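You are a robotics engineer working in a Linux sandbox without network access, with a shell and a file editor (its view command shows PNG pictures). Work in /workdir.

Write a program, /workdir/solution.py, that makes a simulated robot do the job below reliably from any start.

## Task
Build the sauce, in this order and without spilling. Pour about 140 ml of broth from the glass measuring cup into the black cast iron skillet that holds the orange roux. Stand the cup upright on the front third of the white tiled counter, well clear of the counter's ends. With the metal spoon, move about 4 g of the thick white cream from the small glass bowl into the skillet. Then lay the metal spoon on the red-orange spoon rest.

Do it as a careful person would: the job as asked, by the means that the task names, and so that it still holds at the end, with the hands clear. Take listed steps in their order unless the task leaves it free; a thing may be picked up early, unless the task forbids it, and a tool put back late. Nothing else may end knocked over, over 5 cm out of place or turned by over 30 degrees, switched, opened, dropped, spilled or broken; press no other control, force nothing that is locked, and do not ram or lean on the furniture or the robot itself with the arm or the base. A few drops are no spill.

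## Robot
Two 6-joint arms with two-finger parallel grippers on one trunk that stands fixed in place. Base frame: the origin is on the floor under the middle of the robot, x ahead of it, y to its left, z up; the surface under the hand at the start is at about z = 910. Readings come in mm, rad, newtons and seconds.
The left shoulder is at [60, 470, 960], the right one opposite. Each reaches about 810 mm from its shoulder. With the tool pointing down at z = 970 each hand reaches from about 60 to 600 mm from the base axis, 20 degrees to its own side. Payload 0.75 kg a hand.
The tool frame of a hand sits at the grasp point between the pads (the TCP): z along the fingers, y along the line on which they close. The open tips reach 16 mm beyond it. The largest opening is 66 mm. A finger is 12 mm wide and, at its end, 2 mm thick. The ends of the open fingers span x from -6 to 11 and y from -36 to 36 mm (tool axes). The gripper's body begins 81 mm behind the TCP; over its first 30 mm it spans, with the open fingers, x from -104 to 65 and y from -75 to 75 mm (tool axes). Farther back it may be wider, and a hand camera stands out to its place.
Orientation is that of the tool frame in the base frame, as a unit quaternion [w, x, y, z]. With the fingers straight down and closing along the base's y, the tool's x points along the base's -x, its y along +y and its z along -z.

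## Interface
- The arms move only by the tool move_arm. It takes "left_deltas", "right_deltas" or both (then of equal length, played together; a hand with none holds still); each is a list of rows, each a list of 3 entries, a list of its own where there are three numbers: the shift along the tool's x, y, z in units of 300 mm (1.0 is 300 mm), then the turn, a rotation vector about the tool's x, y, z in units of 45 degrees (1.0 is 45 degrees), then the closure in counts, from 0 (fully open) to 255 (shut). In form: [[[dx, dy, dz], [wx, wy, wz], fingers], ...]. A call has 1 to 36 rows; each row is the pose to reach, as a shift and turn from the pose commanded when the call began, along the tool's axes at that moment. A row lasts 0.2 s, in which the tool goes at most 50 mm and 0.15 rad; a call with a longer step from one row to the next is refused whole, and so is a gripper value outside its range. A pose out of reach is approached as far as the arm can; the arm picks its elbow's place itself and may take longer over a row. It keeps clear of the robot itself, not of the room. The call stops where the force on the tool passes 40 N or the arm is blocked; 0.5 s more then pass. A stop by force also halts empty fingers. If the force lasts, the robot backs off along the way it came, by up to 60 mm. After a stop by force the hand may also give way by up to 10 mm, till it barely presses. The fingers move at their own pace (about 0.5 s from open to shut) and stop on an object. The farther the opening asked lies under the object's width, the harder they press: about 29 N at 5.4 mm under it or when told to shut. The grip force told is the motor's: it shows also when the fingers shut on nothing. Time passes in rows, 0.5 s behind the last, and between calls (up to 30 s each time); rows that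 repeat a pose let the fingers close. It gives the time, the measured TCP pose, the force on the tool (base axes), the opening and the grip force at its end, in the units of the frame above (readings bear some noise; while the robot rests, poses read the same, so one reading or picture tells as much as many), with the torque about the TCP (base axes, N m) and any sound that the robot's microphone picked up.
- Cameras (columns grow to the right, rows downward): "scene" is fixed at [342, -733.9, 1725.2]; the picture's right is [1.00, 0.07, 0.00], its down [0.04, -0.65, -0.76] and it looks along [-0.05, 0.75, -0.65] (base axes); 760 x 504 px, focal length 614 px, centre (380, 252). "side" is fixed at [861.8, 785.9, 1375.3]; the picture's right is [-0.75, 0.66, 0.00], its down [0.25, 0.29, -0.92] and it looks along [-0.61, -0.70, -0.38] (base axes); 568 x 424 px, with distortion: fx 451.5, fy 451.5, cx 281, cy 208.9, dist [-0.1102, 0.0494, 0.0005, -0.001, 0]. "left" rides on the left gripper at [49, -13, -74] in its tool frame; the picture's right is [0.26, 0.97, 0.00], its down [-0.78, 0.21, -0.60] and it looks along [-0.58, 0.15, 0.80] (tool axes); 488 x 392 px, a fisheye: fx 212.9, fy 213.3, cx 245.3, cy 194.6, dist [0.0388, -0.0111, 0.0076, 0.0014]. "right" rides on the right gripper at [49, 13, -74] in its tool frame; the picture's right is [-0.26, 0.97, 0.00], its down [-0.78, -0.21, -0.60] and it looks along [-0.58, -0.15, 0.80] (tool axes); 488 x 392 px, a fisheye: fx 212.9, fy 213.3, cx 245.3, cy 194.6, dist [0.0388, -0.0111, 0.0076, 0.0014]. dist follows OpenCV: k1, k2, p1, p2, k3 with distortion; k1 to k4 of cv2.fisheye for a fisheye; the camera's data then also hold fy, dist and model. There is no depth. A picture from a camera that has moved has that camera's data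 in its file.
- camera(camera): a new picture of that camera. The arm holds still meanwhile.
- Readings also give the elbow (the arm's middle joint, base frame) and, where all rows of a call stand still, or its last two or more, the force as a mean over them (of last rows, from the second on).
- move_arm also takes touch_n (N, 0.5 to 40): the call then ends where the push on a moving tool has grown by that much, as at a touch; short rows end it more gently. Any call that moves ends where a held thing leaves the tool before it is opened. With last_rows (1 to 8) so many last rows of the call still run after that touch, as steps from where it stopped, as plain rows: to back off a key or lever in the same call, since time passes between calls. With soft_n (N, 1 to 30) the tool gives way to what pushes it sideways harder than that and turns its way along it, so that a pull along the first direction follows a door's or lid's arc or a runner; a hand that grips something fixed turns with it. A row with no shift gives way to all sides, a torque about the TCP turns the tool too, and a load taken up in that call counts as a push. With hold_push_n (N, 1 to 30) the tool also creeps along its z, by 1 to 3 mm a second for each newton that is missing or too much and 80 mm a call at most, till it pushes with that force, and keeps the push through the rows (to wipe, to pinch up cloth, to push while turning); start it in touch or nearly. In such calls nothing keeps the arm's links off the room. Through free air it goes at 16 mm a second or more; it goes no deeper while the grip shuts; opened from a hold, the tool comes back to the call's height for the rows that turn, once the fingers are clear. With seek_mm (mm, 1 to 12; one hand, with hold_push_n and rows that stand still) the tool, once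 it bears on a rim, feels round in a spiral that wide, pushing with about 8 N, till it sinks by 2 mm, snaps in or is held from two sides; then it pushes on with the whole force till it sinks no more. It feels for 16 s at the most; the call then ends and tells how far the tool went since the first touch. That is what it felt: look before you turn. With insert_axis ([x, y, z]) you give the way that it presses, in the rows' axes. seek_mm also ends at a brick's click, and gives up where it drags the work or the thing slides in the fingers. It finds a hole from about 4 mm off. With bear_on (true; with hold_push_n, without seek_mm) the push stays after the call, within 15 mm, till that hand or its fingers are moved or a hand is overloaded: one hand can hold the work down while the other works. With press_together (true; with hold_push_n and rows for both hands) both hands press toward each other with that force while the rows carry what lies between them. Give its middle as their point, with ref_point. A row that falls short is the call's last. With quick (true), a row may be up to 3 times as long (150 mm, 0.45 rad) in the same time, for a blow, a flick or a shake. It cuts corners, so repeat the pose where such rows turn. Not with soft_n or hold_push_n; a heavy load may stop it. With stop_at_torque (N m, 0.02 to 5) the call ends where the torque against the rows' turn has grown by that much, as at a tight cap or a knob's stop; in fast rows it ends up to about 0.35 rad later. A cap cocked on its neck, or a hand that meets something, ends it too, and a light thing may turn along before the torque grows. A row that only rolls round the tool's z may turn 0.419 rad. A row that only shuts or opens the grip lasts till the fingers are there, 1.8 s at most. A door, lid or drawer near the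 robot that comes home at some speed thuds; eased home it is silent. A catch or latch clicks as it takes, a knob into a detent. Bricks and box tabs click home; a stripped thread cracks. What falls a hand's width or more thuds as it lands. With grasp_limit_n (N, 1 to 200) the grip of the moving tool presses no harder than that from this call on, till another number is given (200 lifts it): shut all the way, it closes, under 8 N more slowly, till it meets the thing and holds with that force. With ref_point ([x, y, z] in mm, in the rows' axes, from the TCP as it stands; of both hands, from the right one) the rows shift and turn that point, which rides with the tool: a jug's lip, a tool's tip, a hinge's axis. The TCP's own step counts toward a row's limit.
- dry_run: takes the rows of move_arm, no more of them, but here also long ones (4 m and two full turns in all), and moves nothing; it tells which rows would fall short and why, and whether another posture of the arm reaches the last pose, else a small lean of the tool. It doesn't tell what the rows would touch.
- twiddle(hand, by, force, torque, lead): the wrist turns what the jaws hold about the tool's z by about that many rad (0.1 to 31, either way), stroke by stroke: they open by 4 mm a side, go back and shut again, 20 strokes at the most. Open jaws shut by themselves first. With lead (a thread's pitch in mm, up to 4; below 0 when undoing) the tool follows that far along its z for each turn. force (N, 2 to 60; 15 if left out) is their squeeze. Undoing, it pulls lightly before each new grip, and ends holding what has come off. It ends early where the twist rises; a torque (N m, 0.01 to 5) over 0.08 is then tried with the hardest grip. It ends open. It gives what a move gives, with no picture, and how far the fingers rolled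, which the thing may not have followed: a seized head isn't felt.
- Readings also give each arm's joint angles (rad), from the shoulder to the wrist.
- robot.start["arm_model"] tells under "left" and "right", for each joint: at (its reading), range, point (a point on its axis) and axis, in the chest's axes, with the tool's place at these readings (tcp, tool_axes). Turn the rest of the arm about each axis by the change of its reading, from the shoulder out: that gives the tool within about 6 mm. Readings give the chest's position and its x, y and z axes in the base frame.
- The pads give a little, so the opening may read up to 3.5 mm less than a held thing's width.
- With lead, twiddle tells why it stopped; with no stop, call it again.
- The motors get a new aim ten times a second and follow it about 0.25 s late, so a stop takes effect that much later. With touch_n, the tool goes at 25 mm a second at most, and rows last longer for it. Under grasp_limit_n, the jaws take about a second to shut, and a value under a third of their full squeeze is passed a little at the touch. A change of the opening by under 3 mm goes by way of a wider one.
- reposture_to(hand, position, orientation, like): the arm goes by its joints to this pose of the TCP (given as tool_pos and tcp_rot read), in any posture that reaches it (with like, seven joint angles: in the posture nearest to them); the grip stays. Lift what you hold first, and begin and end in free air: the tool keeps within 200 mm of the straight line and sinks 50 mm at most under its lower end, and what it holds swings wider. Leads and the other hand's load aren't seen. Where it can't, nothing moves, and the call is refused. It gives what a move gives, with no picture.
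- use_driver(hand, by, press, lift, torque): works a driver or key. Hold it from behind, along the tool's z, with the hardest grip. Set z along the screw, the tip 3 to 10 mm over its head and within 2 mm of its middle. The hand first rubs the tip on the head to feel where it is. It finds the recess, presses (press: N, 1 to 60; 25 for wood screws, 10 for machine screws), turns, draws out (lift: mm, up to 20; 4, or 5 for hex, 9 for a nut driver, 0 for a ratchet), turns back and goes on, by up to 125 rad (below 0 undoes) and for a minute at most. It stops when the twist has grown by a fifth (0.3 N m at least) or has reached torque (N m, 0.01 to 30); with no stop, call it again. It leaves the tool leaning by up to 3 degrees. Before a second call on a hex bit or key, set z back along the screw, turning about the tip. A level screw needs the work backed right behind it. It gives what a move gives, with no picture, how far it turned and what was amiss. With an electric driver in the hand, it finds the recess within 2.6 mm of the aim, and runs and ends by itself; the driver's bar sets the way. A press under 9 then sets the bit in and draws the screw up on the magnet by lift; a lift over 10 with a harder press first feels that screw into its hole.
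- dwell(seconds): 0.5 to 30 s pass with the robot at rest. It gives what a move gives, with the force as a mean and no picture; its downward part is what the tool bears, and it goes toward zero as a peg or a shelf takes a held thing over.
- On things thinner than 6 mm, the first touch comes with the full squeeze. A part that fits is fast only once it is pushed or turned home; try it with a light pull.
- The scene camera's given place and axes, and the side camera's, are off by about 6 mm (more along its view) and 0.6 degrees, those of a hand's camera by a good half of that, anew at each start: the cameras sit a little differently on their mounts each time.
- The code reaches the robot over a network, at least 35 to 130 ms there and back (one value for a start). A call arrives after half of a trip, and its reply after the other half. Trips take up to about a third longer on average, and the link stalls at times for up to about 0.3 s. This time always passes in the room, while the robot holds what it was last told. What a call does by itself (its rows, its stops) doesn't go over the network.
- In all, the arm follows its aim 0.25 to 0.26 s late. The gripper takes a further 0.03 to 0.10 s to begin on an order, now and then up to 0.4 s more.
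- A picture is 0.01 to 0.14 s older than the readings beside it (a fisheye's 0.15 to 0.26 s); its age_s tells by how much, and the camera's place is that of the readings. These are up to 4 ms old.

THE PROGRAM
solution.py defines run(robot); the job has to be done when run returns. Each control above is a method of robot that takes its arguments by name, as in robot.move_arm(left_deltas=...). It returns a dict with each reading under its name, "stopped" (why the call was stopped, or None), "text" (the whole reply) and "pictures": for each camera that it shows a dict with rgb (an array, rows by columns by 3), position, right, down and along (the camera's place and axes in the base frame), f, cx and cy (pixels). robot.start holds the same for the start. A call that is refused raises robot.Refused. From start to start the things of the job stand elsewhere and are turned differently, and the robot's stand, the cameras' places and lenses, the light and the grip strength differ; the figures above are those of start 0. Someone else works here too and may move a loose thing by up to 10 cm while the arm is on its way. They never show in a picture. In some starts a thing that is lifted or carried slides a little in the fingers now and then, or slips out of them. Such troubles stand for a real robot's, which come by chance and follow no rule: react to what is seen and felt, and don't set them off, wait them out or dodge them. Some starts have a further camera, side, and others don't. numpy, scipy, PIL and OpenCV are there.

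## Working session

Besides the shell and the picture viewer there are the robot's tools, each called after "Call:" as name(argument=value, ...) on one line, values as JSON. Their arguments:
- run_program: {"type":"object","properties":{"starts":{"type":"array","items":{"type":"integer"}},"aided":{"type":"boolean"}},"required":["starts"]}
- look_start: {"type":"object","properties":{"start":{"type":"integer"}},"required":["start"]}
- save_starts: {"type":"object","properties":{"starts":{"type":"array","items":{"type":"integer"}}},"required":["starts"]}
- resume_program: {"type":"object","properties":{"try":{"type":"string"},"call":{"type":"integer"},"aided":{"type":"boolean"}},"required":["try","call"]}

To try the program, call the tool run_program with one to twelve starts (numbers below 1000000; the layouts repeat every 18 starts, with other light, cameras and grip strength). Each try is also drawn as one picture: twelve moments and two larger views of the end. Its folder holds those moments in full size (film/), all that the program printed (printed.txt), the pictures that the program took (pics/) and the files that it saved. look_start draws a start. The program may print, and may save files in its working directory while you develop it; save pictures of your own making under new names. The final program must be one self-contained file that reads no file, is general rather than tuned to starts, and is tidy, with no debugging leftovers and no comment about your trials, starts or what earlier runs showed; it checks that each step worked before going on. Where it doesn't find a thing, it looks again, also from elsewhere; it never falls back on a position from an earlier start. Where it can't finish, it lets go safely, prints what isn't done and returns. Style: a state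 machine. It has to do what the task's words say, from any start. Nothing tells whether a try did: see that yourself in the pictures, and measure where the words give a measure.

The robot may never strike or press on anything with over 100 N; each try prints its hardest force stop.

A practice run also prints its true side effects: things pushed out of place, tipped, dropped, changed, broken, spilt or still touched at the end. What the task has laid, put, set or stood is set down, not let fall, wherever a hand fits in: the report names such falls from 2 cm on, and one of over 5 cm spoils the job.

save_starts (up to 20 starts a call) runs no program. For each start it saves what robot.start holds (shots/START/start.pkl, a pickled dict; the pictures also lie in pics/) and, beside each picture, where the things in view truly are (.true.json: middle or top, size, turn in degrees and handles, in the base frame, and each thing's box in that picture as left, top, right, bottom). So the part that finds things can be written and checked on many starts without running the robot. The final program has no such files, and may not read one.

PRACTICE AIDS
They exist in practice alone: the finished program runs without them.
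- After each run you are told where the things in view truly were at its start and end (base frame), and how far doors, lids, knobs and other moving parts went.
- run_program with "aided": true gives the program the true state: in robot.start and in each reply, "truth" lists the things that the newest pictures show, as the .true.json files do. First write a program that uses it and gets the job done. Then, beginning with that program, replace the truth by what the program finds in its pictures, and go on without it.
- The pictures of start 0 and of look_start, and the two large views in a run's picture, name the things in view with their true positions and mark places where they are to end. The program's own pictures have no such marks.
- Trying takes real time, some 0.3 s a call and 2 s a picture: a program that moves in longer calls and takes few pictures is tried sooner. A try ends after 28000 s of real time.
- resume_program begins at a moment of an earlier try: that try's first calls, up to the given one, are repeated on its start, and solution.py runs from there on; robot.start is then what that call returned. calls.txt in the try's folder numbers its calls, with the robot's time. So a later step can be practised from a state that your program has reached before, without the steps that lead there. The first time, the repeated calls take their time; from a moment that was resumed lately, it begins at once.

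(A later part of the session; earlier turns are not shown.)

Call:
run_program(starts=[26,30,21,10,14,22,2], aided=true)

```text
start 26: the program ran to its end; ended at 198 s after 120 calls; force stops 0; side effects: none; picture: runs/040_start26/film.png
truly, at the start (base frame, mm): measuring cup middle [370.0, -210.0, 959.0], turned -135.0 degrees; cast iron skillet middle [315.0, -35.0, 935.0], turned -135.0 degrees; front counter top [350.0, -120.0, 910.0], turned -90.0 degrees; spoon middle [255.0, 311.0, 919.0], turned 84.0 degrees; prep bowl middle [399.0, 310.0, 932.0], turned -18.0 degrees; spoon rest middle [342.0, 500.0, 917.0], turned -89.0 degrees; roasted chilli middle [546.0, -441.0, 938.0], turned -52.0 degrees; roasted chilli middle [543.0, -546.0, 938.0], turned 50.0 degrees; roasted chilli middle [616.0, -461.0, 939.0], turned -110.0 degrees; roasted chilli middle [609.0, -575.0, 938.0], turned 125.0 degrees; wooden board middle [615.0, -565.0, 919.0], turned -89.0 degrees; sausage half slice middle [656.0, 362.0, 935.0], turned -178.0 degrees; shrimp piece middle [670.0, 295.0, 936.0], turned 179.0 degrees; sausage slice middle [645.0, 427.0, 935.0], turned -23.0 degrees; shrimp piece middle [674.0, 242.0, 935.0], turned -102.0 degrees; shrimp piece middle [678.0, 278.0, 935.0], turned 176.0 degrees
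truly, at the end (base frame, mm): measuring cup middle [342.0, -211.0, 959.0], turned -123.0 degrees; cast iron skillet middle [315.0, -35.0, 935.0], turned -135.0 degrees; front counter top [350.0, -120.0, 910.0], turned -90.0 degrees; spoon middle [340.0, 503.0, 923.0], turned 0.0 degrees; prep bowl middle [399.0, 310.0, 932.0], turned -18.0 degrees; spoon rest middle [342.0, 500.0, 917.0], turned -89.0 degrees; roasted chilli middle [546.0, -441.0, 938.0], turned -52.0 degrees; roasted chilli middle [543.0, -546.0, 938.0], turned 50.0 degrees; roasted chilli middle [616.0, -461.0, 939.0], turned -110.0 degrees; roasted chilli middle [609.0, -575.0, 938.0], turned 125.0 degrees; top drawer middle [455.0, 430.0, 780.0], slid to 0.0 (shut 0.0, open 475.0); wooden board middle [615.0, -565.0, 919.0], turned -89.0 degrees; sausage slice middle [645.0, 427.0, 935.0], turned -23.0 degrees; sausage half slice middle [661.0, 406.0, 934.0], turned 100.0 degrees
truly, parts that move: top drawer slides from 0 (shut) to 475 (open) mm: 0 at the start, 0 to 0 on the way, 0 at the end; cooker dial turns from 0 (shut) to 120 (open) degrees: 0 at the start, 0 to 0 on the way, 0 at the end; second drawer slides from 0 (shut) to 475 (open) mm: 0 at the start, 0 to 0 on the way, 0 at the end; stove oven dial turns from 0 (shut) to 260 (open) degrees: 0 at the start, 0 to 0 on the way, 0 at the end
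143 ml of broth are poured, and the cup stands upright.
3.7 g of cream are in the skillet.
The sauce is built.
wall 1251 began 23:46:06

start 30: the program ran to its end; ended at 182 s after 113 calls; force stops 0; side effects: none; picture: runs/040_start30/film.png
truly, at the start (base frame, mm): measuring cup middle [420.0, -160.0, 959.0], turned -135.0 degrees; cast iron skillet middle [365.0, 15.0, 935.0], turned -135.0 degrees; front counter top [400.0, -70.0, 910.0], turned -90.0 degrees; spoon middle [386.0, 420.0, 919.0], turned 165.0 degrees; prep bowl middle [430.0, 260.0, 932.0], turned -90.0 degrees; spoon rest middle [410.0, 535.0, 917.0], turned -90.0 degrees; roasted chilli middle [593.0, -496.0, 938.0], turned 50.0 degrees; roasted chilli middle [596.0, -391.0, 938.0], turned -52.0 degrees; roasted chilli middle [659.0, -525.0, 938.0], turned 125.0 degrees; roasted chilli middle [666.0, -411.0, 939.0], turned -110.0 degrees; wooden board middle [665.0, -515.0, 919.0], turned -89.0 degrees
truly, at the end (base frame, mm): measuring cup middle [383.0, -158.0, 959.0], turned -122.0 degrees; cast iron skillet middle [365.0, 15.0, 935.0], turned -135.0 degrees; front counter top [400.0, -70.0, 910.0], turned -90.0 degrees; spoon middle [407.0, 535.0, 926.0], turned 0.0 degrees; prep bowl middle [430.0, 260.0, 932.0], turned -90.0 degrees; spoon rest middle [410.0, 535.0, 917.0], turned -90.0 degrees; roasted chilli middle [593.0, -496.0, 938.0], turned 50.0 degrees; roasted chilli middle [596.0, -391.0, 938.0], turned -52.0 degrees; roasted chilli middle [659.0, -525.0, 938.0], turned 125.0 degrees
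truly, parts that move: top drawer slides from 0 (shut) to 475 (open) mm: 0 at the start, 0 to 0 on the way, 0 at the end; cooker dial turns from 0 (shut) to 120 (open) degrees: 0 at the start, 0 to 0 on the way, 0 at the end; stove oven dial turns from 0 (shut) to 260 (open) degrees: 0 at the start, 0 to 0 on the way, 0 at the end
146 ml of broth are poured, and the cup stands upright.
4.5 g of cream are in the skillet.
The sauce is built.
wall 981 began 23:46:07

start 21: the program ran to its end; ended at 179 s after 112 calls; force stops 0; side effects: none; picture: runs/040_start21/film.png
truly, at the start (base frame, mm): measuring cup middle [420.0, -260.0, 959.0], turned -135.0 degrees; cast iron skillet middle [365.0, -85.0, 935.0], turned -135.0 degrees; front counter top [400.0, -170.0, 910.0], turned -90.0 degrees; spoon middle [447.0, 331.0, 919.0], turned -166.0 degrees; prep bowl middle [430.0, 160.0, 932.0], turned -90.0 degrees; spoon rest middle [410.0, 435.0, 917.0], turned -90.0 degrees; roasted chilli middle [596.0, -491.0, 938.0], turned -52.0 degrees; roasted chilli middle [593.0, -596.0, 938.0], turned 50.0 degrees; roasted chilli middle [666.0, -511.0, 939.0], turned -110.0 degrees; roasted chilli middle [659.0, -625.0, 938.0], turned 125.0 degrees
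truly, at the end (base frame, mm): measuring cup middle [382.0, -256.0, 959.0], turned -135.0 degrees; cast iron skillet middle [365.0, -85.0, 935.0], turned -135.0 degrees; front counter top [400.0, -170.0, 910.0], turned -90.0 degrees; spoon middle [406.0, 434.0, 923.0], turned 3.0 degrees; prep bowl middle [430.0, 160.0, 932.0], turned -90.0 degrees; spoon rest middle [410.0, 435.0, 917.0], turned -90.0 degrees; roasted chilli middle [596.0, -491.0, 938.0], turned -52.0 degrees; roasted chilli middle [593.0, -596.0, 938.0], turned 50.0 degrees
truly, parts that move: top drawer slides from 0 (shut) to 475 (open) mm: 0 at the start, 0 to 0 on the way, 0 at the end; stove oven dial turns from 0 (shut) to 260 (open) degrees: 0 at the start, 0 to 0 on the way, 0 at the end; cooker dial turns from 0 (shut) to 120 (open) degrees: 0 at the start, 0 to 0 on the way, 0 at the end
154 ml of broth are poured, and the cup stands upright.
4.4 g of cream are in the skillet.
The sauce is built.
wall 1086 began 23:46:19

start 10: the program ran to its end; ended at 177 s after 114 calls; force stops 0; side effects: none; picture: runs/040_start10/film.png
truly, at the start (base frame, mm): measuring cup middle [420.0, -260.0, 959.0], turned -135.0 degrees; cast iron skillet middle [365.0, -85.0, 935.0], turned -135.0 degrees; front counter top [400.0, -170.0, 910.0], turned -90.0 degrees; spoon middle [370.0, 313.0, 919.0], turned 169.0 degrees; prep bowl middle [430.0, 160.0, 932.0], turned -90.0 degrees; spoon rest middle [398.0, 423.0, 917.0], turned 87.0 degrees; roasted chilli middle [596.0, -491.0, 938.0], turned -52.0 degrees; roasted chilli middle [593.0, -596.0, 938.0], turned 50.0 degrees; roasted chilli middle [666.0, -511.0, 939.0], turned -110.0 degrees; roasted chilli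 middle [659.0, -625.0, 938.0], turned 125.0 degrees
truly, at the end (base frame, mm): measuring cup middle [388.0, -256.0, 959.0], turned -134.0 degrees; cast iron skillet middle [365.0, -85.0, 935.0], turned -135.0 degrees; front counter top [400.0, -170.0, 910.0], turned -90.0 degrees; spoon middle [402.0, 415.0, 926.0], turned 173.0 degrees; prep bowl middle [430.0, 160.0, 932.0], turned -90.0 degrees; spoon rest middle [398.0, 423.0, 917.0], turned 86.0 degrees; roasted chilli middle [596.0, -491.0, 938.0], turned -52.0 degrees; roasted chilli middle [593.0, -596.0, 938.0], turned 50.0 degrees; stove oven dial middle [312.0, 735.0, 833.0], turned to 0.0 degrees (shut 0.0, open 260.0)
truly, parts that move: top drawer slides from 0 (shut) to 475 (open) mm: 0 at the start, 0 to 0 on the way, 0 at the end; stove oven dial turns from 0 (shut) to 260 (open) degrees: 0 at the start, 0 to 0 on the way, 0 at the end; cooker dial turns from 0 (shut) to 120 (open) degrees: 0 at the start, 0 to 0 on the way, 0 at the end
138 ml of broth are poured, and the cup stands upright.
4.6 g of cream are in the skillet.
The sauce is built.
wall 1222 began 23:47:34

start 14: the program ran to its end; ended at 205 s after 125 calls; force stops 0; side effects: none; picture: runs/040_start14/film.png
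truly, at the start (base frame, mm): measuring cup middle [420.0, -210.0, 959.0], turned -135.0 degrees; cast iron skillet middle [365.0, -35.0, 935.0], turned -135.0 degrees; front counter top [400.0, -120.0, 910.0], turned -90.0 degrees; spoon middle [443.0, 355.0, 919.0], turned -23.0 degrees; prep bowl middle [430.0, 210.0, 932.0], turned -90.0 degrees; spoon rest middle [410.0, 485.0, 917.0], turned -90.0 degrees; roasted chilli middle [596.0, -441.0, 938.0], turned -52.0 degrees; roasted chilli middle [593.0, -546.0, 938.0], turned 50.0 degrees; roasted chilli middle [666.0, -461.0, 939.0], turned -110.0 degrees; roasted chilli middle [659.0, -575.0, 938.0], turned 125.0 degrees; wooden board middle [665.0, -565.0, 919.0], turned -89.0 degrees
truly, at the end (base frame, mm): measuring cup middle [393.0, -206.0, 959.0], turned -128.0 degrees; cast iron skillet middle [365.0, -35.0, 935.0], turned -135.0 degrees; front counter top [400.0, -120.0, 910.0], turned -90.0 degrees; spoon middle [407.0, 486.0, 923.0], turned -3.0 degrees; prep bowl middle [430.0, 210.0, 932.0], turned -90.0 degrees; spoon rest middle [410.0, 485.0, 917.0], turned -90.0 degrees; roasted chilli middle [596.0, -441.0, 938.0], turned -52.0 degrees; roasted chilli middle [593.0, -546.0, 938.0], turned 50.0 degrees
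truly, parts that move: top drawer slides from 0 (shut) to 475 (open) mm: 0 at the start, 0 to 0 on the way, 0 at the end; cooker dial turns from 0 (shut) to 120 (open) degrees: 0 at the start, 0 to 0 on the way, 0 at the end; stove oven dial turns from 0 (shut) to 260 (open) degrees: 0 at the start, 0 to 0 on the way, 0 at the end
131 ml of broth are poured, and the cup stands upright.
3.6 g of cream are in the skillet.
The sauce is built.
wall 1500 began 23:47:18

start 22: the program ran to its end; ended at 226 s after 138 calls; force stops 0; side effects: none; picture: runs/040_start22/film.png
truly, at the start (base frame, mm): measuring cup middle [370.0, -210.0, 959.0], turned -135.0 degrees; cast iron skillet middle [315.0, -35.0, 935.0], turned -135.0 degrees; front counter top [350.0, -120.0, 910.0], turned -90.0 degrees; spoon middle [297.0, 334.0, 919.0], turned 4.0 degrees; prep bowl middle [380.0, 210.0, 932.0], turned -90.0 degrees; spoon rest middle [385.0, 520.0, 917.0], turned 137.0 degrees; roasted chilli middle [546.0, -441.0, 938.0], turned -52.0 degrees; roasted chilli middle [543.0, -546.0, 938.0], turned 50.0 degrees; roasted chilli middle [616.0, -461.0, 939.0], turned -110.0 degrees; roasted chilli middle [609.0, -575.0, 938.0], turned 125.0 degrees; wooden board middle [615.0, -565.0, 919.0], turned -89.0 degrees; top drawer middle [455.0, 430.0, 780.0], slid to 0.0 (shut 0.0, open 475.0); roasted chilli middle [684.0, -439.0, 936.0], turned -78.0 degrees; sausage half slice middle [656.0, 362.0, 935.0], turned -178.0 degrees; roasted chilli middle [678.0, -562.0, 937.0], turned 68.0 degrees; sausage slice middle [645.0, 427.0, 935.0], turned -23.0 degrees
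truly, at the end (base frame, mm): measuring cup middle [341.0, -212.0, 959.0], turned -124.0 degrees; cast iron skillet middle [315.0, -35.0, 935.0], turned -135.0 degrees; front counter top [350.0, -120.0, 910.0], turned -90.0 degrees; spoon middle [348.0, 270.0, 919.0], turned 4.0 degrees; prep bowl middle [380.0, 210.0, 932.0], turned -90.0 degrees; spoon rest middle [385.0, 520.0, 917.0], turned 137.0 degrees; roasted chilli middle [546.0, -441.0, 938.0], turned -52.0 degrees; roasted chilli middle [543.0, -546.0, 938.0], turned 50.0 degrees; sausage half slice middle [656.0, 362.0, 935.0], turned -178.0 degrees; sausage slice middle [645.0, 427.0, 935.0], turned -23.0 degrees; sausage half slice middle [661.0, 406.0, 934.0], turned 100.0 degrees; shrimp piece middle [670.0, 295.0, 936.0], turned 179.0 degrees; sausage half slice middle [677.0, 354.0, 935.0], turned 178.0 degrees; shrimp piece middle [678.0, 278.0, 935.0], turned 176.0 degrees; shrimp piece middle [684.0, 311.0, 936.0], turned 179.0 degrees; shrimp piece middle [674.0, 242.0, 935.0], turned -102.0 degrees
truly, parts that move: top drawer slides from 0 (shut) to 475 (open) mm: 0 at the start, 0 to 0 on the way, 0 at the end; cooker dial turns from 0 (shut) to 120 (open) degrees: 0 at the start, 0 to 0 on the way, 0 at the end; second drawer slides from 0 (shut) to 475 (open) mm: 0 at the start, 0 to 0 on the way, 0 at the end
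143 ml of broth are poured, and the cup stands upright.
take_spoon: the left arm cannot reach [337. 311. 937.]
take_spoon: the hand cannot get at the spoon
take_spoon: the hand cannot get at the spoon
take_spoon: the hand cannot get at the spoon
take_spoon: the hand cannot get at the spoon
Not done: the cream is not in the skillet; the spoon is not on its rest.
wall 1275 began 23:47:34

start 2: the program ran to its end; ended at 190 s after 120 calls; force stops 0; side effects: none; picture: runs/040_start2/film.png
truly, at the start (base frame, mm): measuring cup middle [370.0, -160.0, 959.0], turned -135.0 degrees; cast iron skillet middle [315.0, 15.0, 935.0], turned -135.0 degrees; front counter top [350.0, -70.0, 910.0], turned -90.0 degrees; spoon middle [340.0, 390.0, 919.0], turned -90.0 degrees; prep bowl middle [380.0, 260.0, 932.0], turned -90.0 degrees; spoon rest middle [423.0, 471.0, 917.0], turned -1.0 degrees; roasted chilli middle [543.0, -496.0, 938.0], turned 50.0 degrees; roasted chilli middle [546.0, -391.0, 938.0], turned -52.0 degrees; roasted chilli middle [609.0, -525.0, 938.0], turned 125.0 degrees; roasted chilli middle [616.0, -411.0, 939.0], turned -110.0 degrees; wooden board middle [615.0, -515.0, 919.0], turned -89.0 degrees; roasted chilli middle [678.0, -512.0, 937.0], turned 68.0 degrees; shrimp piece middle [670.0, 345.0, 936.0], turned 179.0 degrees; shrimp piece middle [674.0, 292.0, 935.0], turned -102.0 degrees; sausage half slice middle [656.0, 412.0, 935.0], turned -178.0 degrees
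truly, at the end (base frame, mm): measuring cup middle [342.0, -160.0, 959.0], turned -119.0 degrees; cast iron skillet middle [315.0, 15.0, 935.0], turned -135.0 degrees; spoon middle [419.0, 468.0, 923.0], turned 89.0 degrees; prep bowl middle [380.0, 260.0, 932.0], turned -90.0 degrees; spoon rest middle [423.0, 471.0, 917.0], turned -1.0 degrees; roasted chilli middle [543.0, -496.0, 938.0], turned 50.0 degrees; roasted chilli middle [546.0, -391.0, 938.0], turned -52.0 degrees; roasted chilli middle [609.0, -525.0, 938.0], turned 125.0 degrees; roasted chilli middle [616.0, -411.0, 939.0], turned -110.0 degrees; top drawer middle [455.0, 480.0, 780.0], slid to 0.0 (shut 0.0, open 475.0); wooden board middle [615.0, -515.0, 919.0], turned -89.0 degrees; sausage slice middle [645.0, 477.0, 935.0], turned -23.0 degrees; sausage half slice middle [661.0, 456.0, 934.0], turned 100.0 degrees; sausage half slice middle [656.0, 412.0, 935.0], turned -178.0 degrees
truly, parts that move: top drawer slides from 0 (shut) to 475 (open) mm: 0 at the start, 0 to 0 on the way, 0 at the end; cooker dial turns from 0 (shut) to 120 (open) degrees: 0 at the start, 0 to 0 on the way, 0 at the end; second drawer slides from 0 (shut) to 475 (open) mm: 0 at the start, 0 to 0 on the way, 0 at the end
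132 ml of broth are poured, and the cup stands upright.
4.6 g of cream are in the skillet.
The sauce is built.
wall 1490 began 23:45:07
```

```bash
cd /workdir; grep -n -E "lying|pull|>>>|l take_spoon|l let_go" runs/040_start22/debug.txt | cut -c1-250 | head -30; for s in 26 30 21 10 14 2; do echo == $s; grep -E "^(standing|tilted|lying|pull|spoon|load|dipped|bowl|>>>)" runs/040_start$s/debug.txt | cut -c1-140; done
```

```text
86:>>> 143 ml of broth are poured, and the cup stands upright.
88:   #70 t=116.2 w13 l take_spoon.look_at_spoon.move_left aim [ 304.3  333.9 1057.8] err [-0.1  2.  -1.2] rot [ 0.3 -0.1  0. ] F [9.1, -8.6, 6.3] w 66.1 q [ 0.72 -0.48  2.1  -0.32  1.22 -2.3 ] ([297.0, 334.0, 919.0], 4.0, 0, 910.0)
89:   #71 t=117.4 w4 l take_spoon.look_at_spoon.move_left aim [ 304.3  333.9 1057.8] err [-1.8  0.1 -1.7] rot [-0.3  0.2  0.1] F [-4.1, 6.3, -7.8] w 66.1 q [ 0.72 -0.48  2.1  -0.32  1.22 -2.3 ] ([297.0, 334.0, 919.0], 4.0, 0, 910.0)
91:lying 130 0.87 [300.98 335.91 909.92] 3.18 [384.23 210.84 907.62] 35.24 0
92:   #73 t=119.2 w3 l take_spoon.<genexpr>.look_at_spoon.move_left aim [305.4 336.2 972.7] err [ 1.6 -1.6  3.1] rot [-0.2 -0.2 -0.3] F [-1.3, -1.3, 6.1] w 22.3 q [ 0.71 -0.42  2.35 -0.38  0.93 -2.19] ([309.0, 321.0, 919.0], 2.0, 14, 905.0)
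94:lying 45 0.76 [300.68 334.52 909.4 ] 3.65 [384.23 210.84 907.62] 34.23 0
95:   #75 t=120.6 w2 l take_spoon.<genexpr>.look_at_spoon.move_left aim [305.1 334.8 943.2] err [0.2 0.3 0.9] rot [-0.1  0.1  0. ] F [-0.3, 0.8, 8.4] w 22.3 q [ 0.72 -0.37  2.42 -0.42  0.82 -2.11] ([346.0, 280.0, 919.0], -3.0, 14, 905.0)
97:lying 16 0.69 [348.   285.84 913.21] -5.36 [384.23 210.84 907.62] -8.63 0
98:   #77 t=123.3 w4 l take_spoon aim [ 305.1  334.8 1040. ] err [-0.9 -1.5 -0.8] rot [0.2 0.2 0.1] F [3.8, -0.8, -9.2] w 22.3 q [ 0.72 -0.48  2.16 -0.33  1.16 -2.27] ([346.0, 280.0, 919.0], -3.0, 14, 905.0)
99:   #78 t=127.1 w7 l take_spoon.look_at_spoon.move_left aim [ 352.   289.7 1064.9] err [ 1.4  1.9 -0.1] rot [-0.2 -0.4 -0. ] F [-5.6, 1.5, -0.1] w 66.1 q [ 0.44 -0.44  2.13  0.26  0.83 -2.64] ([346.0, 280.0, 919.0], -3.0, 14, 905.0)
101:lying 130 0.74 [348.75 282.61 914.22] -2.91 [383.36 211.23 908.78] 2.34 9
102:   #80 t=130.1 w6 l take_spoon.<genexpr>.look_at_spoon.move_left aim [352.8 287.1 980.9] err [-0.9 -0.2  0.5] rot [-0.1 -0.1  0.1] F [1.0, 1.8, 8.6] w 22.3 q [ 0.45 -0.35  2.35  0.37  0.52 -2.76] ([346.0, 280.0, 919.0], -3.0, 14, 905.0)
104:lying 45 0.61 [348.04 284.34 912.7 ] -4.33 [383.36 211.23 908.78] 3.82 9
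105:pull [-20.  30.   0.]
106:   #82 t=133.6 w7 l take_spoon.pull_spoon_clear aim [352.1 288.5 934.4] err [ 0.1 -0.9  0.7] rot [ 0.2 -0.1 -0.3] F [-0.7, 0.1, 6.8] w 22.3 q [ 0.45 -0.26  2.45  0.57  0.36 -2.99] ([346.0, 280.0, 919.0], -3.0, 14, 905.0)
107:   #83 t=135.2 w5 l take_spoon.pull_spoon_clear aim [352.1 288.5 934.4] err [ 0.6 -0.4  1.2] rot [-0.2 -0.2 -0.2] F [3.1, 0.4, 6.8] w 5.2 q [ 0.45 -0.26  2.45  0.57  0.36 -2.99] ([348.0, 278.0, 920.0], 3.0, 31, 902.0)
108:>>> take_spoon: the left arm cannot reach [337. 311. 937.]
109:   #84 t=137.4 w6 l let_go.put_spoon_back aim [352.1 288.5 934.4] err [ 0.7 -0.4  1.2] rot [-0.2 -0.2 -0.2] F [3.1, 0.1, 1.2] w 18.3 q [ 0.45 -0.26  2.45  0.57  0.36 -2.99] ([348.0, 271.0, 919.0], 4.0, 16, 904.0)
110:   #85 t=139.2 w8 l let_go.put_spoon_back aim [352.1 288.5 980. ] err [-1.8  1.2 -1.7] rot [ 0.1  0.4 -0. ] F [2.8, 0.4, -9.5] w 18.3 q [ 0.45 -0.36  2.36  0.38  0.53 -2.79] ([348.0, 270.0, 919.0], 4.0, 17, 904.0)
111:   #86 t=140.8 w4 l let_go.put_spoon_back aim [ 352.1  288.5 1060. ] err [ 1.2 -1.1 -1.7] rot [ 0.2  0.4 -0.1] F [2.6, -2.6, -9.7] w 66.1 q [ 0.45 -0.44  2.14  0.26  0.81 -2.63] ([348.0, 270.0, 919.0], 4.0, 17, 904.0)
125:>>> take_spoon: the hand cannot get at the spoon
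139:>>> take_spoon: the hand cannot get at the spoon
153:>>> take_spoon: the hand cannot get at the spoon
167:>>> take_spoon: the hand cannot get at the spoon
168:>>> Not done: the cream is not in the skillet; the spoon is not on its rest.
169:>>> wall 1275 began 23:47:34
== 26
standing [ 371.84 -195.94  915.37] 44.64 73.27 0.0
tilted 45.45 45.15 51.65 110.06
tilted 47.89 47.77 47.32 130.56
tilted 48.49 48.31 46.37 135.03
standing [ 341.41 -194.92  919.29] 56.44 44.72 142.68
>>> 143 ml of broth are poured, and the cup stands upright.
lying 130 0.81 [255.31 314.   910.08] 83.66 [399.11 312.4  909.44] 26.81 0
lying 45 0.67 [255.44 313.79 910.19] 83.93 [399.11 312.4  909.44] 26.58 0
lying 16 0.69 [253.44 314.58 910.73] 82.97 [399.11 312.4  909.44] 28.91 0
spoon 0.92 3.2 [92.71 -1.24 16.81] -2.1 -1.89
spoon 0.94 3.2 [92.58 -1.26 16.9 ] -2.24 -1.69
spoon 0.83 3.2 [92.64 -1.25 16.98] -2.31 -1.63
bowl 0.59 [ 0.1  -1.44 -1.34]
dipped 927.71 927.59 938.41
spoon 0.83 3.4 [92.57 -1.09 16.71] -2.24 -1.58
load 2.27
spoon 0.8 3.4 [92.48 -1.22 16.81] -2.31 -2.01
bowl 0.6 [ 0.28 -0.4   0.55]
dipped 926.84 926.55 938.96
spoon 0.82 3.4 [92.5  -0.93 16.38] -2.01 -1.82
load 3.71
spoon 0.67 3.4 [92.48 -0.96 16.58] -2.15 -1.33
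load 3.72
spoon 0.86 3.4 [92.4  -1.24 16.83] -2.33 -1.92
>>> 3.7 g of cream are in the skillet.
spoon 0.9 3.4 [92.43 -1.2  16.11] -1.81 -2.2
spoon 0.83 3.4 [92.4  -1.14 16.53] -2.16 -1.89
>>> The sauce is built.
>>> wall 1251 began 23:46:06
== 30
standing [ 425.95 -142.42  909.84] 44.42 73.08 0.0
tilted 45.58 44.91 42.36 152.47
standing [ 387.47 -138.01  913.57] 57.18 43.87 145.57
>>> 146 ml of broth are poured, and the cup stands upright.
lying 130 0.81 [381.59 420.45 910.19] 164.51 [427.89 259.8  906.64] 33.96 0
lying 45 0.76 [381.5  419.5  909.35] 164.05 [427.89 259.8  906.64] 33.04 0
lying 16 0.73 [381.35 419.98 910.17] 164.04 [427.89 259.8  906.64] 33.53 0
spoon 0.92 3.1 [94.63  1.12 15.93] -0.94 3.66
spoon 0.88 3.1 [94.4   1.18 16.75] -1.66 4.55
spoon 0.92 3.1 [94.31  1.14 17.09] -1.98 5.22
bowl 0.79 [-0.48 -0.54 -0.08]
dipped 925.16 923.99 935.86
spoon 0.8 3.1 [94.55  1.13 16.37] -1.7 5.47
load 4.54
spoon 0.72 3.1 [94.52  1.25 16.92] -2.11 5.61
load 4.49
spoon 0.91 3.1 [94.28  1.22 16.96] -2.11 5.37
>>> 4.5 g of cream are in the skillet.
spoon 0.91 3.1 [94.42  1.28 16.02] -1.39 5.24
spoon 0.84 3.1 [94.34  1.35 16.7 ] -1.76 5.32
>>> The sauce is built.
>>> wall 981 began 23:46:07
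== 21
standing [ 442.73 -248.98  912.2 ] 44.28 72.92 0.0
tilted 45.69 44.96 41.89 153.76
standing [ 405.48 -244.54  915.52] 45.26 41.73 154.49
>>> 154 ml of broth are poured, and the cup stands upright.
lying 130 0.84 [451.4  331.37 911.18] -166.0 [435.86 160.49 910.97] 49.72 0
lying 45 0.79 [451.38 331.29 912.37] -166.27 [435.86 160.49 910.97] 49.59 0
lying 16 0.78 [451.48 331.34 912.73] -166.13 [435.86 160.49 910.97] 49.69 0
spoon 0.93 3.4 [94.51 -0.17 16.71] -2.15 5.05
spoon 0.96 3.4 [94.59 -0.06 16.66] -2.1 5.04
spoon 0.84 3.4 [94.6   0.2  17.03] -2.21 5.03
bowl 0.78 [-0.33 -0.72 -0.38]
dipped 929.33 928.7 940.03
spoon 0.79 3.4 [94.78  0.21 16.22] -1.81 4.66
load 3.19
spoon 0.87 3.4 [94.65  0.43 16.99] -2.2 4.83
bowl 0.64 [ 1.39  0.61 -2.1 ]
dipped 928.92 927.5 937.92
spoon 0.8 3.4 [94.76  0.34 16.09] -1.7 4.59
load 4.53
spoon 0.72 3.4 [94.8   0.31 16.09] -1.84 4.35
load 4.36
spoon 0.96 3.4 [94.54  0.17 16.68] -2.15 3.78
>>> 4.4 g of cream are in the skillet.
spoon 0.94 3.4 [94.6   0.05 16.14] -1.75 3.7
spoon 0.84 3.4 [94.59  0.18 16.57] -1.93 3.6
>>> The sauce is built.
>>> wall 1086 began 23:46:19
== 10
standing [ 431.58 -253.85  912.9 ] 44.47 73.75 0.0
tilted 45.11 44.42 51.43 113.72
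tilted 46.83 46.63 51.35 114.1
tilted 48.5 48.48 47.67 131.53
tilted 48.81 48.77 45.66 140.92
standing [ 399.82 -248.49  915.65] 45.16 46.26 138.12
>>> 138 ml of broth are poured, and the cup stands upright.
lying 130 0.73 [368.78 314.72 910.14] 169.55 [428.7 161.3 910.5] 31.46 0
lying 45 0.75 [368.67 313.81 910.63] 169.07 [428.7 161.3 910.5] 30.62 0
lying 16 0.68 [368.69 313.62 911.27] 168.92 [428.7 161.3 910.5] 30.43 0
spoon 0.85 3.1 [94.02 -0.77 15.85] -1.53 -2.44
spoon 0.92 3.1 [93.91 -1.07 15.74] -1.69 -2.77
spoon 0.79 3.1 [93.89 -1.1  15.9 ] -1.82 -2.74
bowl 0.7 [-0.52 -0.64 -0.99]
dipped 928.04 926.02 938.74
spoon 0.75 3.4 [93.99 -0.96 15.38] -1.51 -2.72
load 4.53
spoon 0.57 3.4 [94.1  -0.87 14.6 ] -0.69 -3.37
load 4.61
spoon 0.94 3.4 [93.79 -1.08 15.87] -1.59 -3.6
>>> 4.6 g of cream are in the skillet.
spoon 0.81 3.4 [93.86 -1.07 15.26] -1.26 -3.74
spoon 0.78 3.4 [93.87 -1.1  15.29] -1.34 -3.99
>>> The sauce is built.
>>> wall 1222 began 23:47:34
== 14
standing [ 429.2  -196.81  910.62] 44.75 72.64 0.0
tilted 45.89 45.45 49.78 115.56
tilted 47.46 47.45 49.52 116.79
tilted 49.1 48.87 46.75 129.81
tilted 49.75 49.36 45.62 135.07
standing [ 400.72 -191.02  913.77] 51.81 46.58 130.63
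>>> 131 ml of broth are poured, and the cup stands upright.
lying 130 0.78 [443.1  360.79 909.8 ] -23.51 [429.14 215.74 908.87] 29.83 0
lying 45 0.77 [443.03 359.9  909.68] -23.4 [429.14 215.74 908.87] 28.94 0
lying 16 0.76 [443.4  359.46 909.98] -23.23 [429.14 215.74 908.87] 28.51 0
spoon 0.91 3.1 [94.53 -0.67 16.21] -1.38 2.67
spoon 0.95 3.1 [94.49 -0.68 16.34] -1.5 2.79
spoon 0.81 3.1 [94.52 -0.58 16.59] -1.66 2.88
bowl 0.7 [ 0.14 -1.34 -1.97]
dipped 925.99 924.18 936.69
spoon 0.68 3.2 [94.64 -0.65 16.05] -1.32 2.74
load 6.66
spoon 0.82 3.2 [94.54 -0.86 15.52] -1.02 1.62
bowl 0.5 [ 0.24  0.29 -2.64]
dipped 927.32 926.39 934.05
spoon 0.79 3.2 [94.6  -0.27 15.81] -1.22 1.96
load 0.0
spoon 0.87 3.2 [94.55 -0.59 15.27] -0.99 1.14
bowl 0.45 [-0.32 -0.67 -1.28]
dipped 925.32 925.0 932.77
spoon 0.75 3.2 [94.66 -0.23 15.31] -1.09 2.05
load 4.28
spoon 0.72 3.2 [94.63 -0.25 15.7 ] -1.34 2.27
load 3.58
spoon 0.84 3.2 [94.36 -0.35 16.35] -1.78 2.06
>>> 3.6 g of cream are in the skillet.
spoon 0.92 3.2 [94.48 -0.44 15.49] -1.24 1.7
spoon 0.84 3.2 [94.4  -0.31 16.09] -1.65 1.98
>>> The sauce is built.
>>> wall 1500 began 23:47:18
== 2
standing [ 385.2  -149.04  911.49] 44.21 73.72 0.0
tilted 45.13 44.8 51.33 113.98
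tilted 47.78 47.39 47.9 130.26
tilted 48.21 48.16 45.24 142.68
standing [ 354.36 -146.22  914.69] 60.18 47.47 132.29
>>> 132 ml of broth are poured, and the cup stands upright.
lying 130 0.75 [342.19 384.09 910.73] -89.89 [382.04 255.08 908.88] 52.27 1
lying 45 0.14 [341.88 382.39 910.81] -91.4 [382.04 255.08 908.88] 50.04 1
lying 130 0.87 [341.68 471.84 910.06] -89.83 [381.95 254.92 908.51] 139.27 1
lying 130 0.8 [341.63 471.85 910.02] -90.02 [381.95 254.92 908.51] 139.25 0
lying 45 0.75 [341.53 471.37 909.91] -89.88 [381.95 254.92 908.51] 138.81 0
lying 16 0.7 [341.64 471.9  910.42] -89.83 [381.95 254.92 908.51] 139.33 0
spoon 0.77 3.2 [94.68 -1.92 15.01] -1.0 0.05
spoon 0.92 3.2 [94.28 -1.83 15.24] -1.31 -1.1
spoon 0.82 3.2 [94.37 -1.68 15.45] -1.43 -1.42
bowl 0.72 [-1.22 -1.21 -1.57]
dipped 926.4 924.12 937.1
spoon 0.84 3.4 [94.4  -1.35 15.  ] -1.12 -1.8
load 5.28
spoon 0.85 3.4 [94.22 -0.92 15.91] -1.63 -1.35
bowl 0.53 [-0.06  0.13  2.35]
dipped 927.04 925.96 939.45
spoon 0.84 3.4 [94.32 -1.03 14.66] -0.85 -1.66
load 4.73
spoon 0.63 3.4 [94.33 -0.69 15.06] -1.24 -2.15
load 4.56
spoon 0.83 3.4 [94.13 -0.78 15.4 ] -1.38 -2.94
>>> 4.6 g of cream are in the skillet.
spoon 0.92 3.4 [94.36 -0.94 15.07] -1.12 -2.92
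spoon 0.75 3.4 [94.31 -0.83 15.29] -1.2 -3.12
>>> The sauce is built.
>>> wall 1490 began 23:45:07
```

View /workdir/runs/040_start22/film.png

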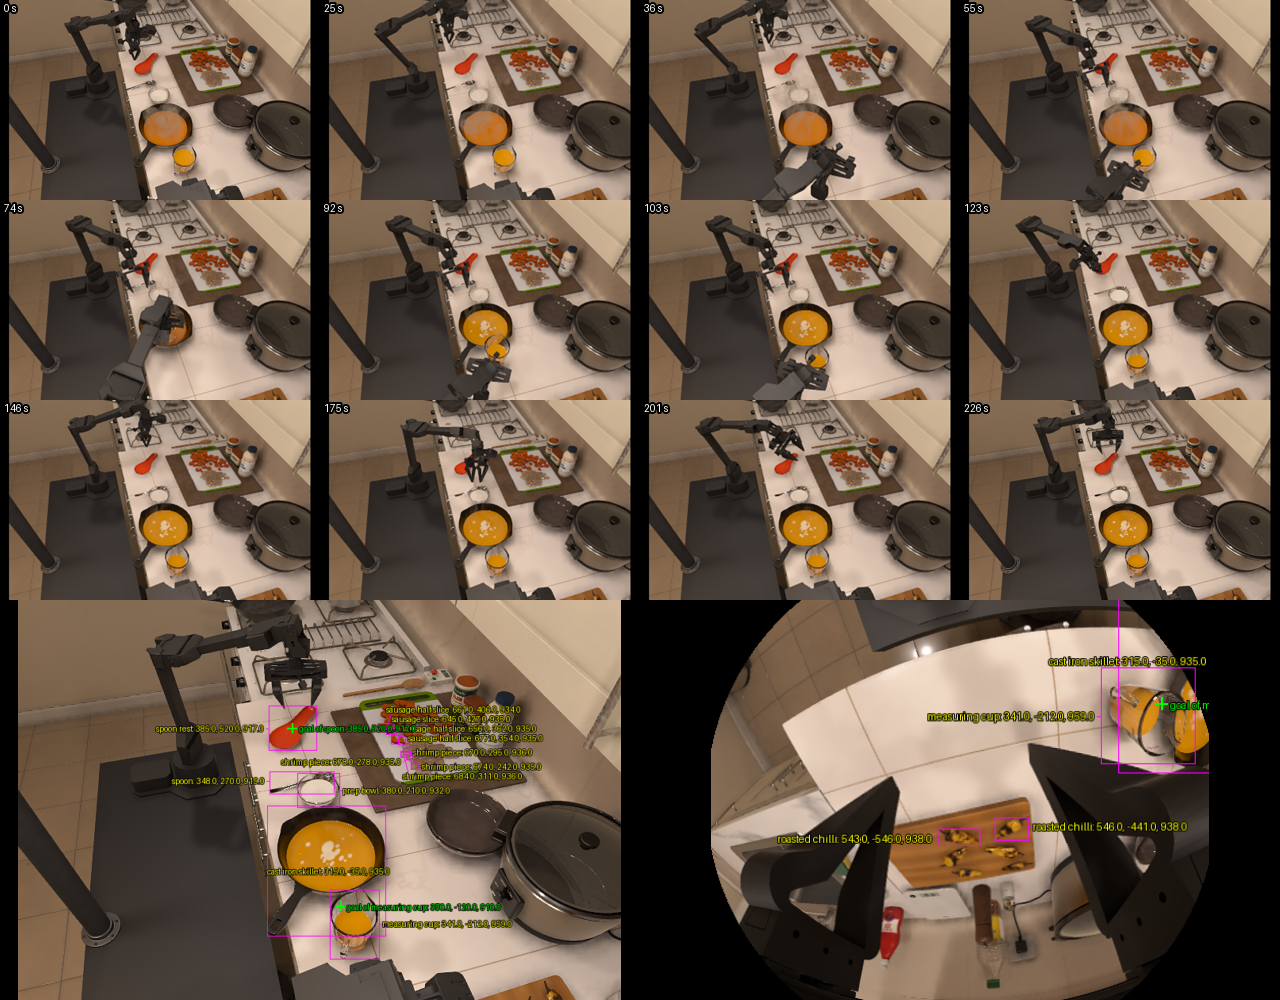

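```bash
cd /workdir; for s in 30 21 26 10; do echo == $s; grep -E "pour|^(watch|tilted|held)" runs/040_start$s/debug.txt | sed -E 's/F \[[^]]*\] //' | cut -c1-215 | head -24; done
```

```text
== 30
held 0.74 [-45.7    0.21  38.49] 73.14
watch 0.6 4.4 [-45.87   0.19  38.49] 2.88 -0.17 73.08 73.09
   #44 t=64.0 w6 r pour.bring_cup_over_pan aim [ 335.  -123.3 1030. ] err [ 1.8 -0.4  4.4] rot [ 0.1 -0.7  0.1] w 4.4 q [ 0.79 -0.04  1.84  0.33  0.83  2.54] ([355.0, -87.0, 1033.0], -109.0, 1, 984.0)
   [pic 19 call 45 left pour.bring_cup_over_pan.watch_pan] ([386.0, 420.0, 919.0], 165.0, 0, 910.0)
   #46 t=67.1 w19 r pour.tip_cup aim [ 333.2 -131.8 1054.4] err [-0.4  0.1  0.3] rot [ 0.4 -0.  -0.1] w 4.4 q [0.86 0.12 1.45 0.08 1.38 2.76] ([350.0, -99.0, 1038.0], -110.0, 22, 968.0)
   [pic 20 call 47 right pour.watch_cup] ([350.0, -99.0, 1038.0], -110.0, 22, 968.0)
watch 0.42 4.4 [-45.65   0.19  38.7 ] 21.94 0.21 73.08 73.05
   #48 t=70.2 w58 r pour.tip_cup aim [ 334.2 -129.2 1067.4] err [-0.6  0.8  1. ] rot [ 0.4 -0.3  0.4] w 4.4 q [0.89 0.27 1.18 0.01 1.68 2.8 ] ([350.0, -100.0, 1044.0], -109.0, 33, 968.0)
   #49 t=74.6 w220 r pour.tip_cup aim [ 336.7 -122.1 1076. ] err [-0.6  1.9  1.3] rot [ 0.6 -0.3  0.2] w 4.4 q [ 0.92  0.48  0.85 -0.06  2.    2.81] ([349.0, -100.0, 1042.0], -109.0, 50, 961.0)
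   [pic 21 call 50 right pour.watch_cup] ([349.0, -100.0, 1042.0], -109.0, 50, 961.0)
watch 0.71 4.4 [-44.45   0.09  38.68] 51.24 6.54 50.65 42.36
tilted 45.58 44.91 42.36 152.47
   #51 t=77.6 w84 r pour.tip_cup aim [ 333.3 -132.  1057.7] err [ 0.4 -0.6 -3.3] rot [-0.7  0.5  0.1] w 4.4 q [0.85 0.09 1.49 0.1  1.33 2.74] ([350.0, -101.0, 1033.0], -109.0, 26, 961.0)
   #52 t=80.6 w8 r pour.tip_cup aim [ 336.6 -122.8 1020.6] err [-0.4 -1.1 -3.5] rot [-0.6  0.1  0.1] w 4.7 q [ 0.77 -0.07  1.95  0.49  0.67  2.37] ([354.0, -86.0, 1011.0], -109.0, 4, 958.0)
watch 0.79 4.7 [-45.06  -0.07  39.16] 2.19 9.16 42.36 42.08
>>> 146 ml of broth are poured, and the cup stands upright.
== 21
held 0.8 [-46.14   0.27  39.48] 72.99
watch 0.62 4.5 [-46.21   0.18  39.53] 2.46 -0.07 72.92 72.85
   #43 t=62.9 w12 r pour.bring_cup_over_pan aim [ 354.5 -170.2 1033.4] err [0.1 1.4 1.9] rot [ 0.3 -0.5  0. ] w 4.8 q [ 0.69 -0.12  1.91  0.32  0.82  2.57] ([363.0, -128.0, 1027.0], -117.0, 5, 971.0)
   [pic 19 call 44 left pour.bring_cup_over_pan.watch_pan] ([447.0, 331.0, 919.0], -166.0, 0, 910.0)
   #45 t=66.0 w60 r pour.tip_cup aim [ 349.9 -175.4 1058.1] err [0.2 0.8 1.6] rot [ 0.2 -0.3 -0.4] w 4.8 q [0.76 0.05 1.53 0.07 1.37 2.78] ([356.0, -139.0, 1034.0], -117.0, 28, 961.0)
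   [pic 20 call 46 right pour.watch_cup] ([356.0, -139.0, 1034.0], -117.0, 28, 961.0)
watch 0.21 4.8 [-46.66  -0.39  39.26] 22.2 0.31 72.92 72.96
   #47 t=69.0 w96 r pour.tip_cup aim [ 351.1 -172.9 1070.8] err [-0.2 -0.3  0.6] rot [ 0.3 -0.2  0.1] w 4.8 q [0.79 0.2  1.28 0.   1.67 2.82] ([354.0, -142.0, 1038.0], -117.0, 39, 960.0)
   #48 t=73.4 w190 r pour.tip_cup aim [ 354.7 -165.8 1079.5] err [0.5 2.  1.1] rot [ 0.6 -0.4  0.1] w 4.8 q [ 0.83  0.39  0.98 -0.06  1.97  2.84] ([356.0, -139.0, 1042.0], -117.0, 51, 961.0)
   [pic 21 call 49 right pour.watch_cup] ([356.0, -139.0, 1042.0], -117.0, 51, 961.0)
watch 0.45 4.8 [-47.44   0.34  39.01] 45.8 0.77 50.56 41.89
tilted 45.69 44.96 41.89 153.76
   #50 t=76.2 w71 r pour.tip_cup aim [ 349.1 -176.7 1059.4] err [ 1. -2. -4.] rot [-0.7  0.6 -0.1] w 4.8 q [0.76 0.05 1.52 0.08 1.38 2.78] ([355.0, -143.0, 1029.0], -116.0, 29, 955.0)
   #51 t=79.0 w7 r pour.tip_cup aim [ 353.2 -168.7 1024.7] err [-0.  -2.4 -3.6] rot [-0.8  0.4 -0.1] w 4.8 q [ 0.69 -0.12  1.94  0.35  0.78  2.53] ([361.0, -130.0, 1011.0], -116.0, 6, 956.0)
watch 0.81 4.8 [-46.35   0.3   40.07] 3.73 5.15 41.89 41.44
>>> 154 ml of broth are poured, and the cup stands upright.
== 26
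held 0.63 [-46.18   0.21  37.43] 73.3
watch 0.61 4.5 [-46.05   0.18  37.4 ] 2.88 0.17 73.27 73.26
   #45 t=65.1 w5 r pour.bring_cup_over_pan aim [ 306.9 -117.1 1034.7] err [-0.4 -1.6  1.1] rot [ 0.  -0.4 -0. ] w 4.5 q [ 0.86 -0.09  1.88  0.31  0.82  2.58] ([328.0, -79.0, 1031.0], -108.0, 1, 981.0)
   [pic 19 call 46 left pour.bring_cup_over_pan.watch_pan] ([255.0, 311.0, 919.0], 84.0, 0, 910.0)
   #47 t=68.3 w20 r pour.tip_cup aim [ 305.  -126.5 1059.1] err [0.3 2.8 0.6] rot [0.8 0.1 0. ] w 4.5 q [0.92 0.07 1.5  0.08 1.37 2.78] ([327.0, -86.0, 1039.0], -108.0, 21, 970.0)
   [pic 20 call 48 right pour.watch_cup] ([327.0, -86.0, 1039.0], -108.0, 21, 970.0)
watch 0.54 4.5 [-45.95   0.21  37.15] 20.79 -0.11 73.27 73.16
   #49 t=71.4 w57 r pour.tip_cup aim [ 305.6 -124.4 1071.7] err [0.2 1.7 0.3] rot [ 0.  -0.2  0.3] w 4.5 q [0.95 0.22 1.24 0.01 1.67 2.83] ([326.0, -89.0, 1042.0], -108.0, 34, 966.0)
   #50 t=75.8 w212 r pour.tip_cup aim [ 307.9 -117.3 1080.9] err [0.3 1.8 2.1] rot [ 0.3 -0.   0.3] w 4.5 q [ 0.98  0.42  0.92 -0.05  1.99  2.84] ([327.0, -87.0, 1046.0], -108.0, 46, 966.0)
   [pic 21 call 51 right pour.watch_cup] ([327.0, -87.0, 1046.0], -108.0, 46, 966.0)
watch 0.6 4.5 [-45.91   0.1   37.26] 45.59 0.33 50.26 51.65
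tilted 45.45 45.15 51.65 110.06
   #52 t=78.1 w87 r pour.tip_cup aim [ 308.6 -115.3 1082.3] err [-0.2 -0.2 -0.1] rot [ 0.1 -0.1  0.1] w 4.5 q [ 0.99  0.47  0.85 -0.07  2.05  2.84] ([327.0, -88.0, 1044.0], -108.0, 48, 964.0)
   [pic 22 call 53 right pour.watch_cup] ([327.0, -88.0, 1044.0], -108.0, 48, 964.0)
watch 0.59 4.5 [-45.75   0.08  37.36] 47.95 0.51 45.83 47.32
tilted 47.89 47.77 47.32 130.56
   #54 t=80.2 w72 r pour.tip_cup aim [ 308.9 -114.6 1082.6] err [-0.6  0.4 -0.5] rot [ 0.2 -0.1 -0. ] w 4.5 q [ 0.99  0.48  0.84 -0.07  2.06  2.84] ([327.0, -87.0, 1044.0], -108.0, 48, 964.0)
   [pic 23 call 55 right pour.watch_cup] ([327.0, -87.0, 1044.0], -108.0, 48, 964.0)
watch 0.55 4.5 [-45.68   0.08  37.29] 48.34 0.55 44.86 46.37
tilted 48.49 48.31 46.37 135.03
   #56 t=83.1 w65 r pour.tip_cup aim [ 305.1 -126.3 1061.8] err [ 2.7 -0.3 -3.6] rot [-0.8  0.4 -0.5] w 4.5 q [0.92 0.1  1.46 0.06 1.42 2.8 ] ([329.0, -90.0, 1034.0], -109.0, 25, 963.0)
   #57 t=85.9 w16 r pour.tip_cup aim [ 308.1 -117.  1026.5] err [ 3.3 -2.6 -5. ] rot [-0.6  0.3 -0.5] w 4.3 q [ 0.85 -0.08  1.9   0.32  0.79  2.57] ([334.0, -80.0, 1016.0], -109.0, 1, 966.0)
watch 0.78 4.3 [-45.9    0.02  37.27] -0.05 0.65 46.37 46.51
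>>> 143 ml of broth are poured, and the cup stands upright.
== 10
held 0.81 [-45.88   0.1   40.07] 73.78
watch 0.64 4.5 [-45.94   0.05  40.21] 2.52 0.17 73.75 73.76
   #43 t=63.3 w7 r pour.bring_cup_over_pan aim [ 351.1 -164.6 1037.7] err [-0.6 -0.2  1.4] rot [ 0.3  0.2 -0.2] w 4.5 q [ 0.7  -0.12  1.9   0.31  0.83  2.59] ([369.0, -120.0, 1034.0], -117.0, 0, 985.0)
   [pic 19 call 44 left pour.bring_cup_over_pan.watch_pan] ([370.0, 313.0, 919.0], 169.0, 0, 910.0)
   #45 t=66.2 w22 r pour.tip_cup aim [ 347.7 -169.9 1061.2] err [0.6 0.7 0.3] rot [ 0.1 -0.3  0. ] w 4.8 q [0.77 0.05 1.53 0.08 1.36 2.79] ([365.0, -129.0, 1038.0], -116.0, 24, 967.0)
   [pic 20 call 46 right pour.watch_cup] ([365.0, -129.0, 1038.0], -116.0, 24, 967.0)
watch 0.57 4.8 [-44.57   0.13  39.81] 25.3 4.35 73.75 73.7
   #47 t=69.0 w77 r pour.tip_cup aim [ 349.2 -166.9 1074.5] err [0.5 0.6 0.9] rot [ 0.4 -0.2  0.1] w 4.8 q [0.8  0.17 1.3  0.02 1.62 2.82] ([364.0, -129.0, 1045.0], -116.0, 34, 969.0)
   #48 t=73.2 w168 r pour.tip_cup aim [ 352.1 -161.1 1081.6] err [0.9 1.1 1.2] rot [0.8 0.  0. ] w 4.8 q [ 0.83  0.33  1.06 -0.03  1.87  2.84] ([365.0, -127.0, 1047.0], -115.0, 44, 967.0)
   [pic 21 call 49 right pour.watch_cup] ([365.0, -127.0, 1047.0], -115.0, 44, 967.0)
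watch 0.42 4.8 [-44.67   0.21  39.67] 44.41 4.34 51.43 54.15
tilted 45.11 44.42 51.43 113.72
   #50 t=75.5 w81 r pour.tip_cup aim [ 352.7 -159.8 1082.5] err [-1.1  0.4  1. ] rot [ 0.  -0.4  0.2] w 4.8 q [ 0.83  0.36  1.01 -0.04  1.91  2.84] ([363.0, -128.0, 1047.0], -116.0, 46, 967.0)
   [pic 22 call 51 right pour.watch_cup] ([363.0, -128.0, 1047.0], -116.0, 46, 967.0)
watch 0.48 4.8 [-44.66   0.14  39.64] 46.62 4.33 47.8 51.35
tilted 46.83 46.63 51.35 114.1
   #52 t=77.7 w71 r pour.tip_cup aim [ 353.3 -158.5 1083.3] err [0.2 0.3 0.9] rot [ 0.1  0.1 -0.2] w 4.8 q [ 0.83  0.39  0.96 -0.05  1.96  2.84] ([365.0, -128.0, 1046.0], -116.0, 48, 966.0)
   [pic 23 call 53 right pour.watch_cup] ([365.0, -128.0, 1047.0], -116.0, 48, 966.0)
watch 0.5 4.8 [-44.7    0.16  39.55] 48.45 4.31 44.54 47.67
tilted 48.5 48.48 47.67 131.53
   #54 t=79.8 w56 r pour.tip_cup aim [ 353.4 -158.3 1083.4] err [ 0.3 -0.3  1. ] rot [ 0.  -0.   0.1] w 4.5 q [ 0.84  0.4   0.95 -0.05  1.97  2.84] ([365.0, -128.0, 1047.0], -116.0, 48, 966.0)
   [pic 24 call 55 right pour.watch_cup] ([365.0, -128.0, 1047.0], -116.0, 48, 966.0)
watch 0.48 4.5 [-44.75   0.18  39.6 ] 48.76 4.3 44.0 45.66
tilted 48.81 48.77 45.66 140.92
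```

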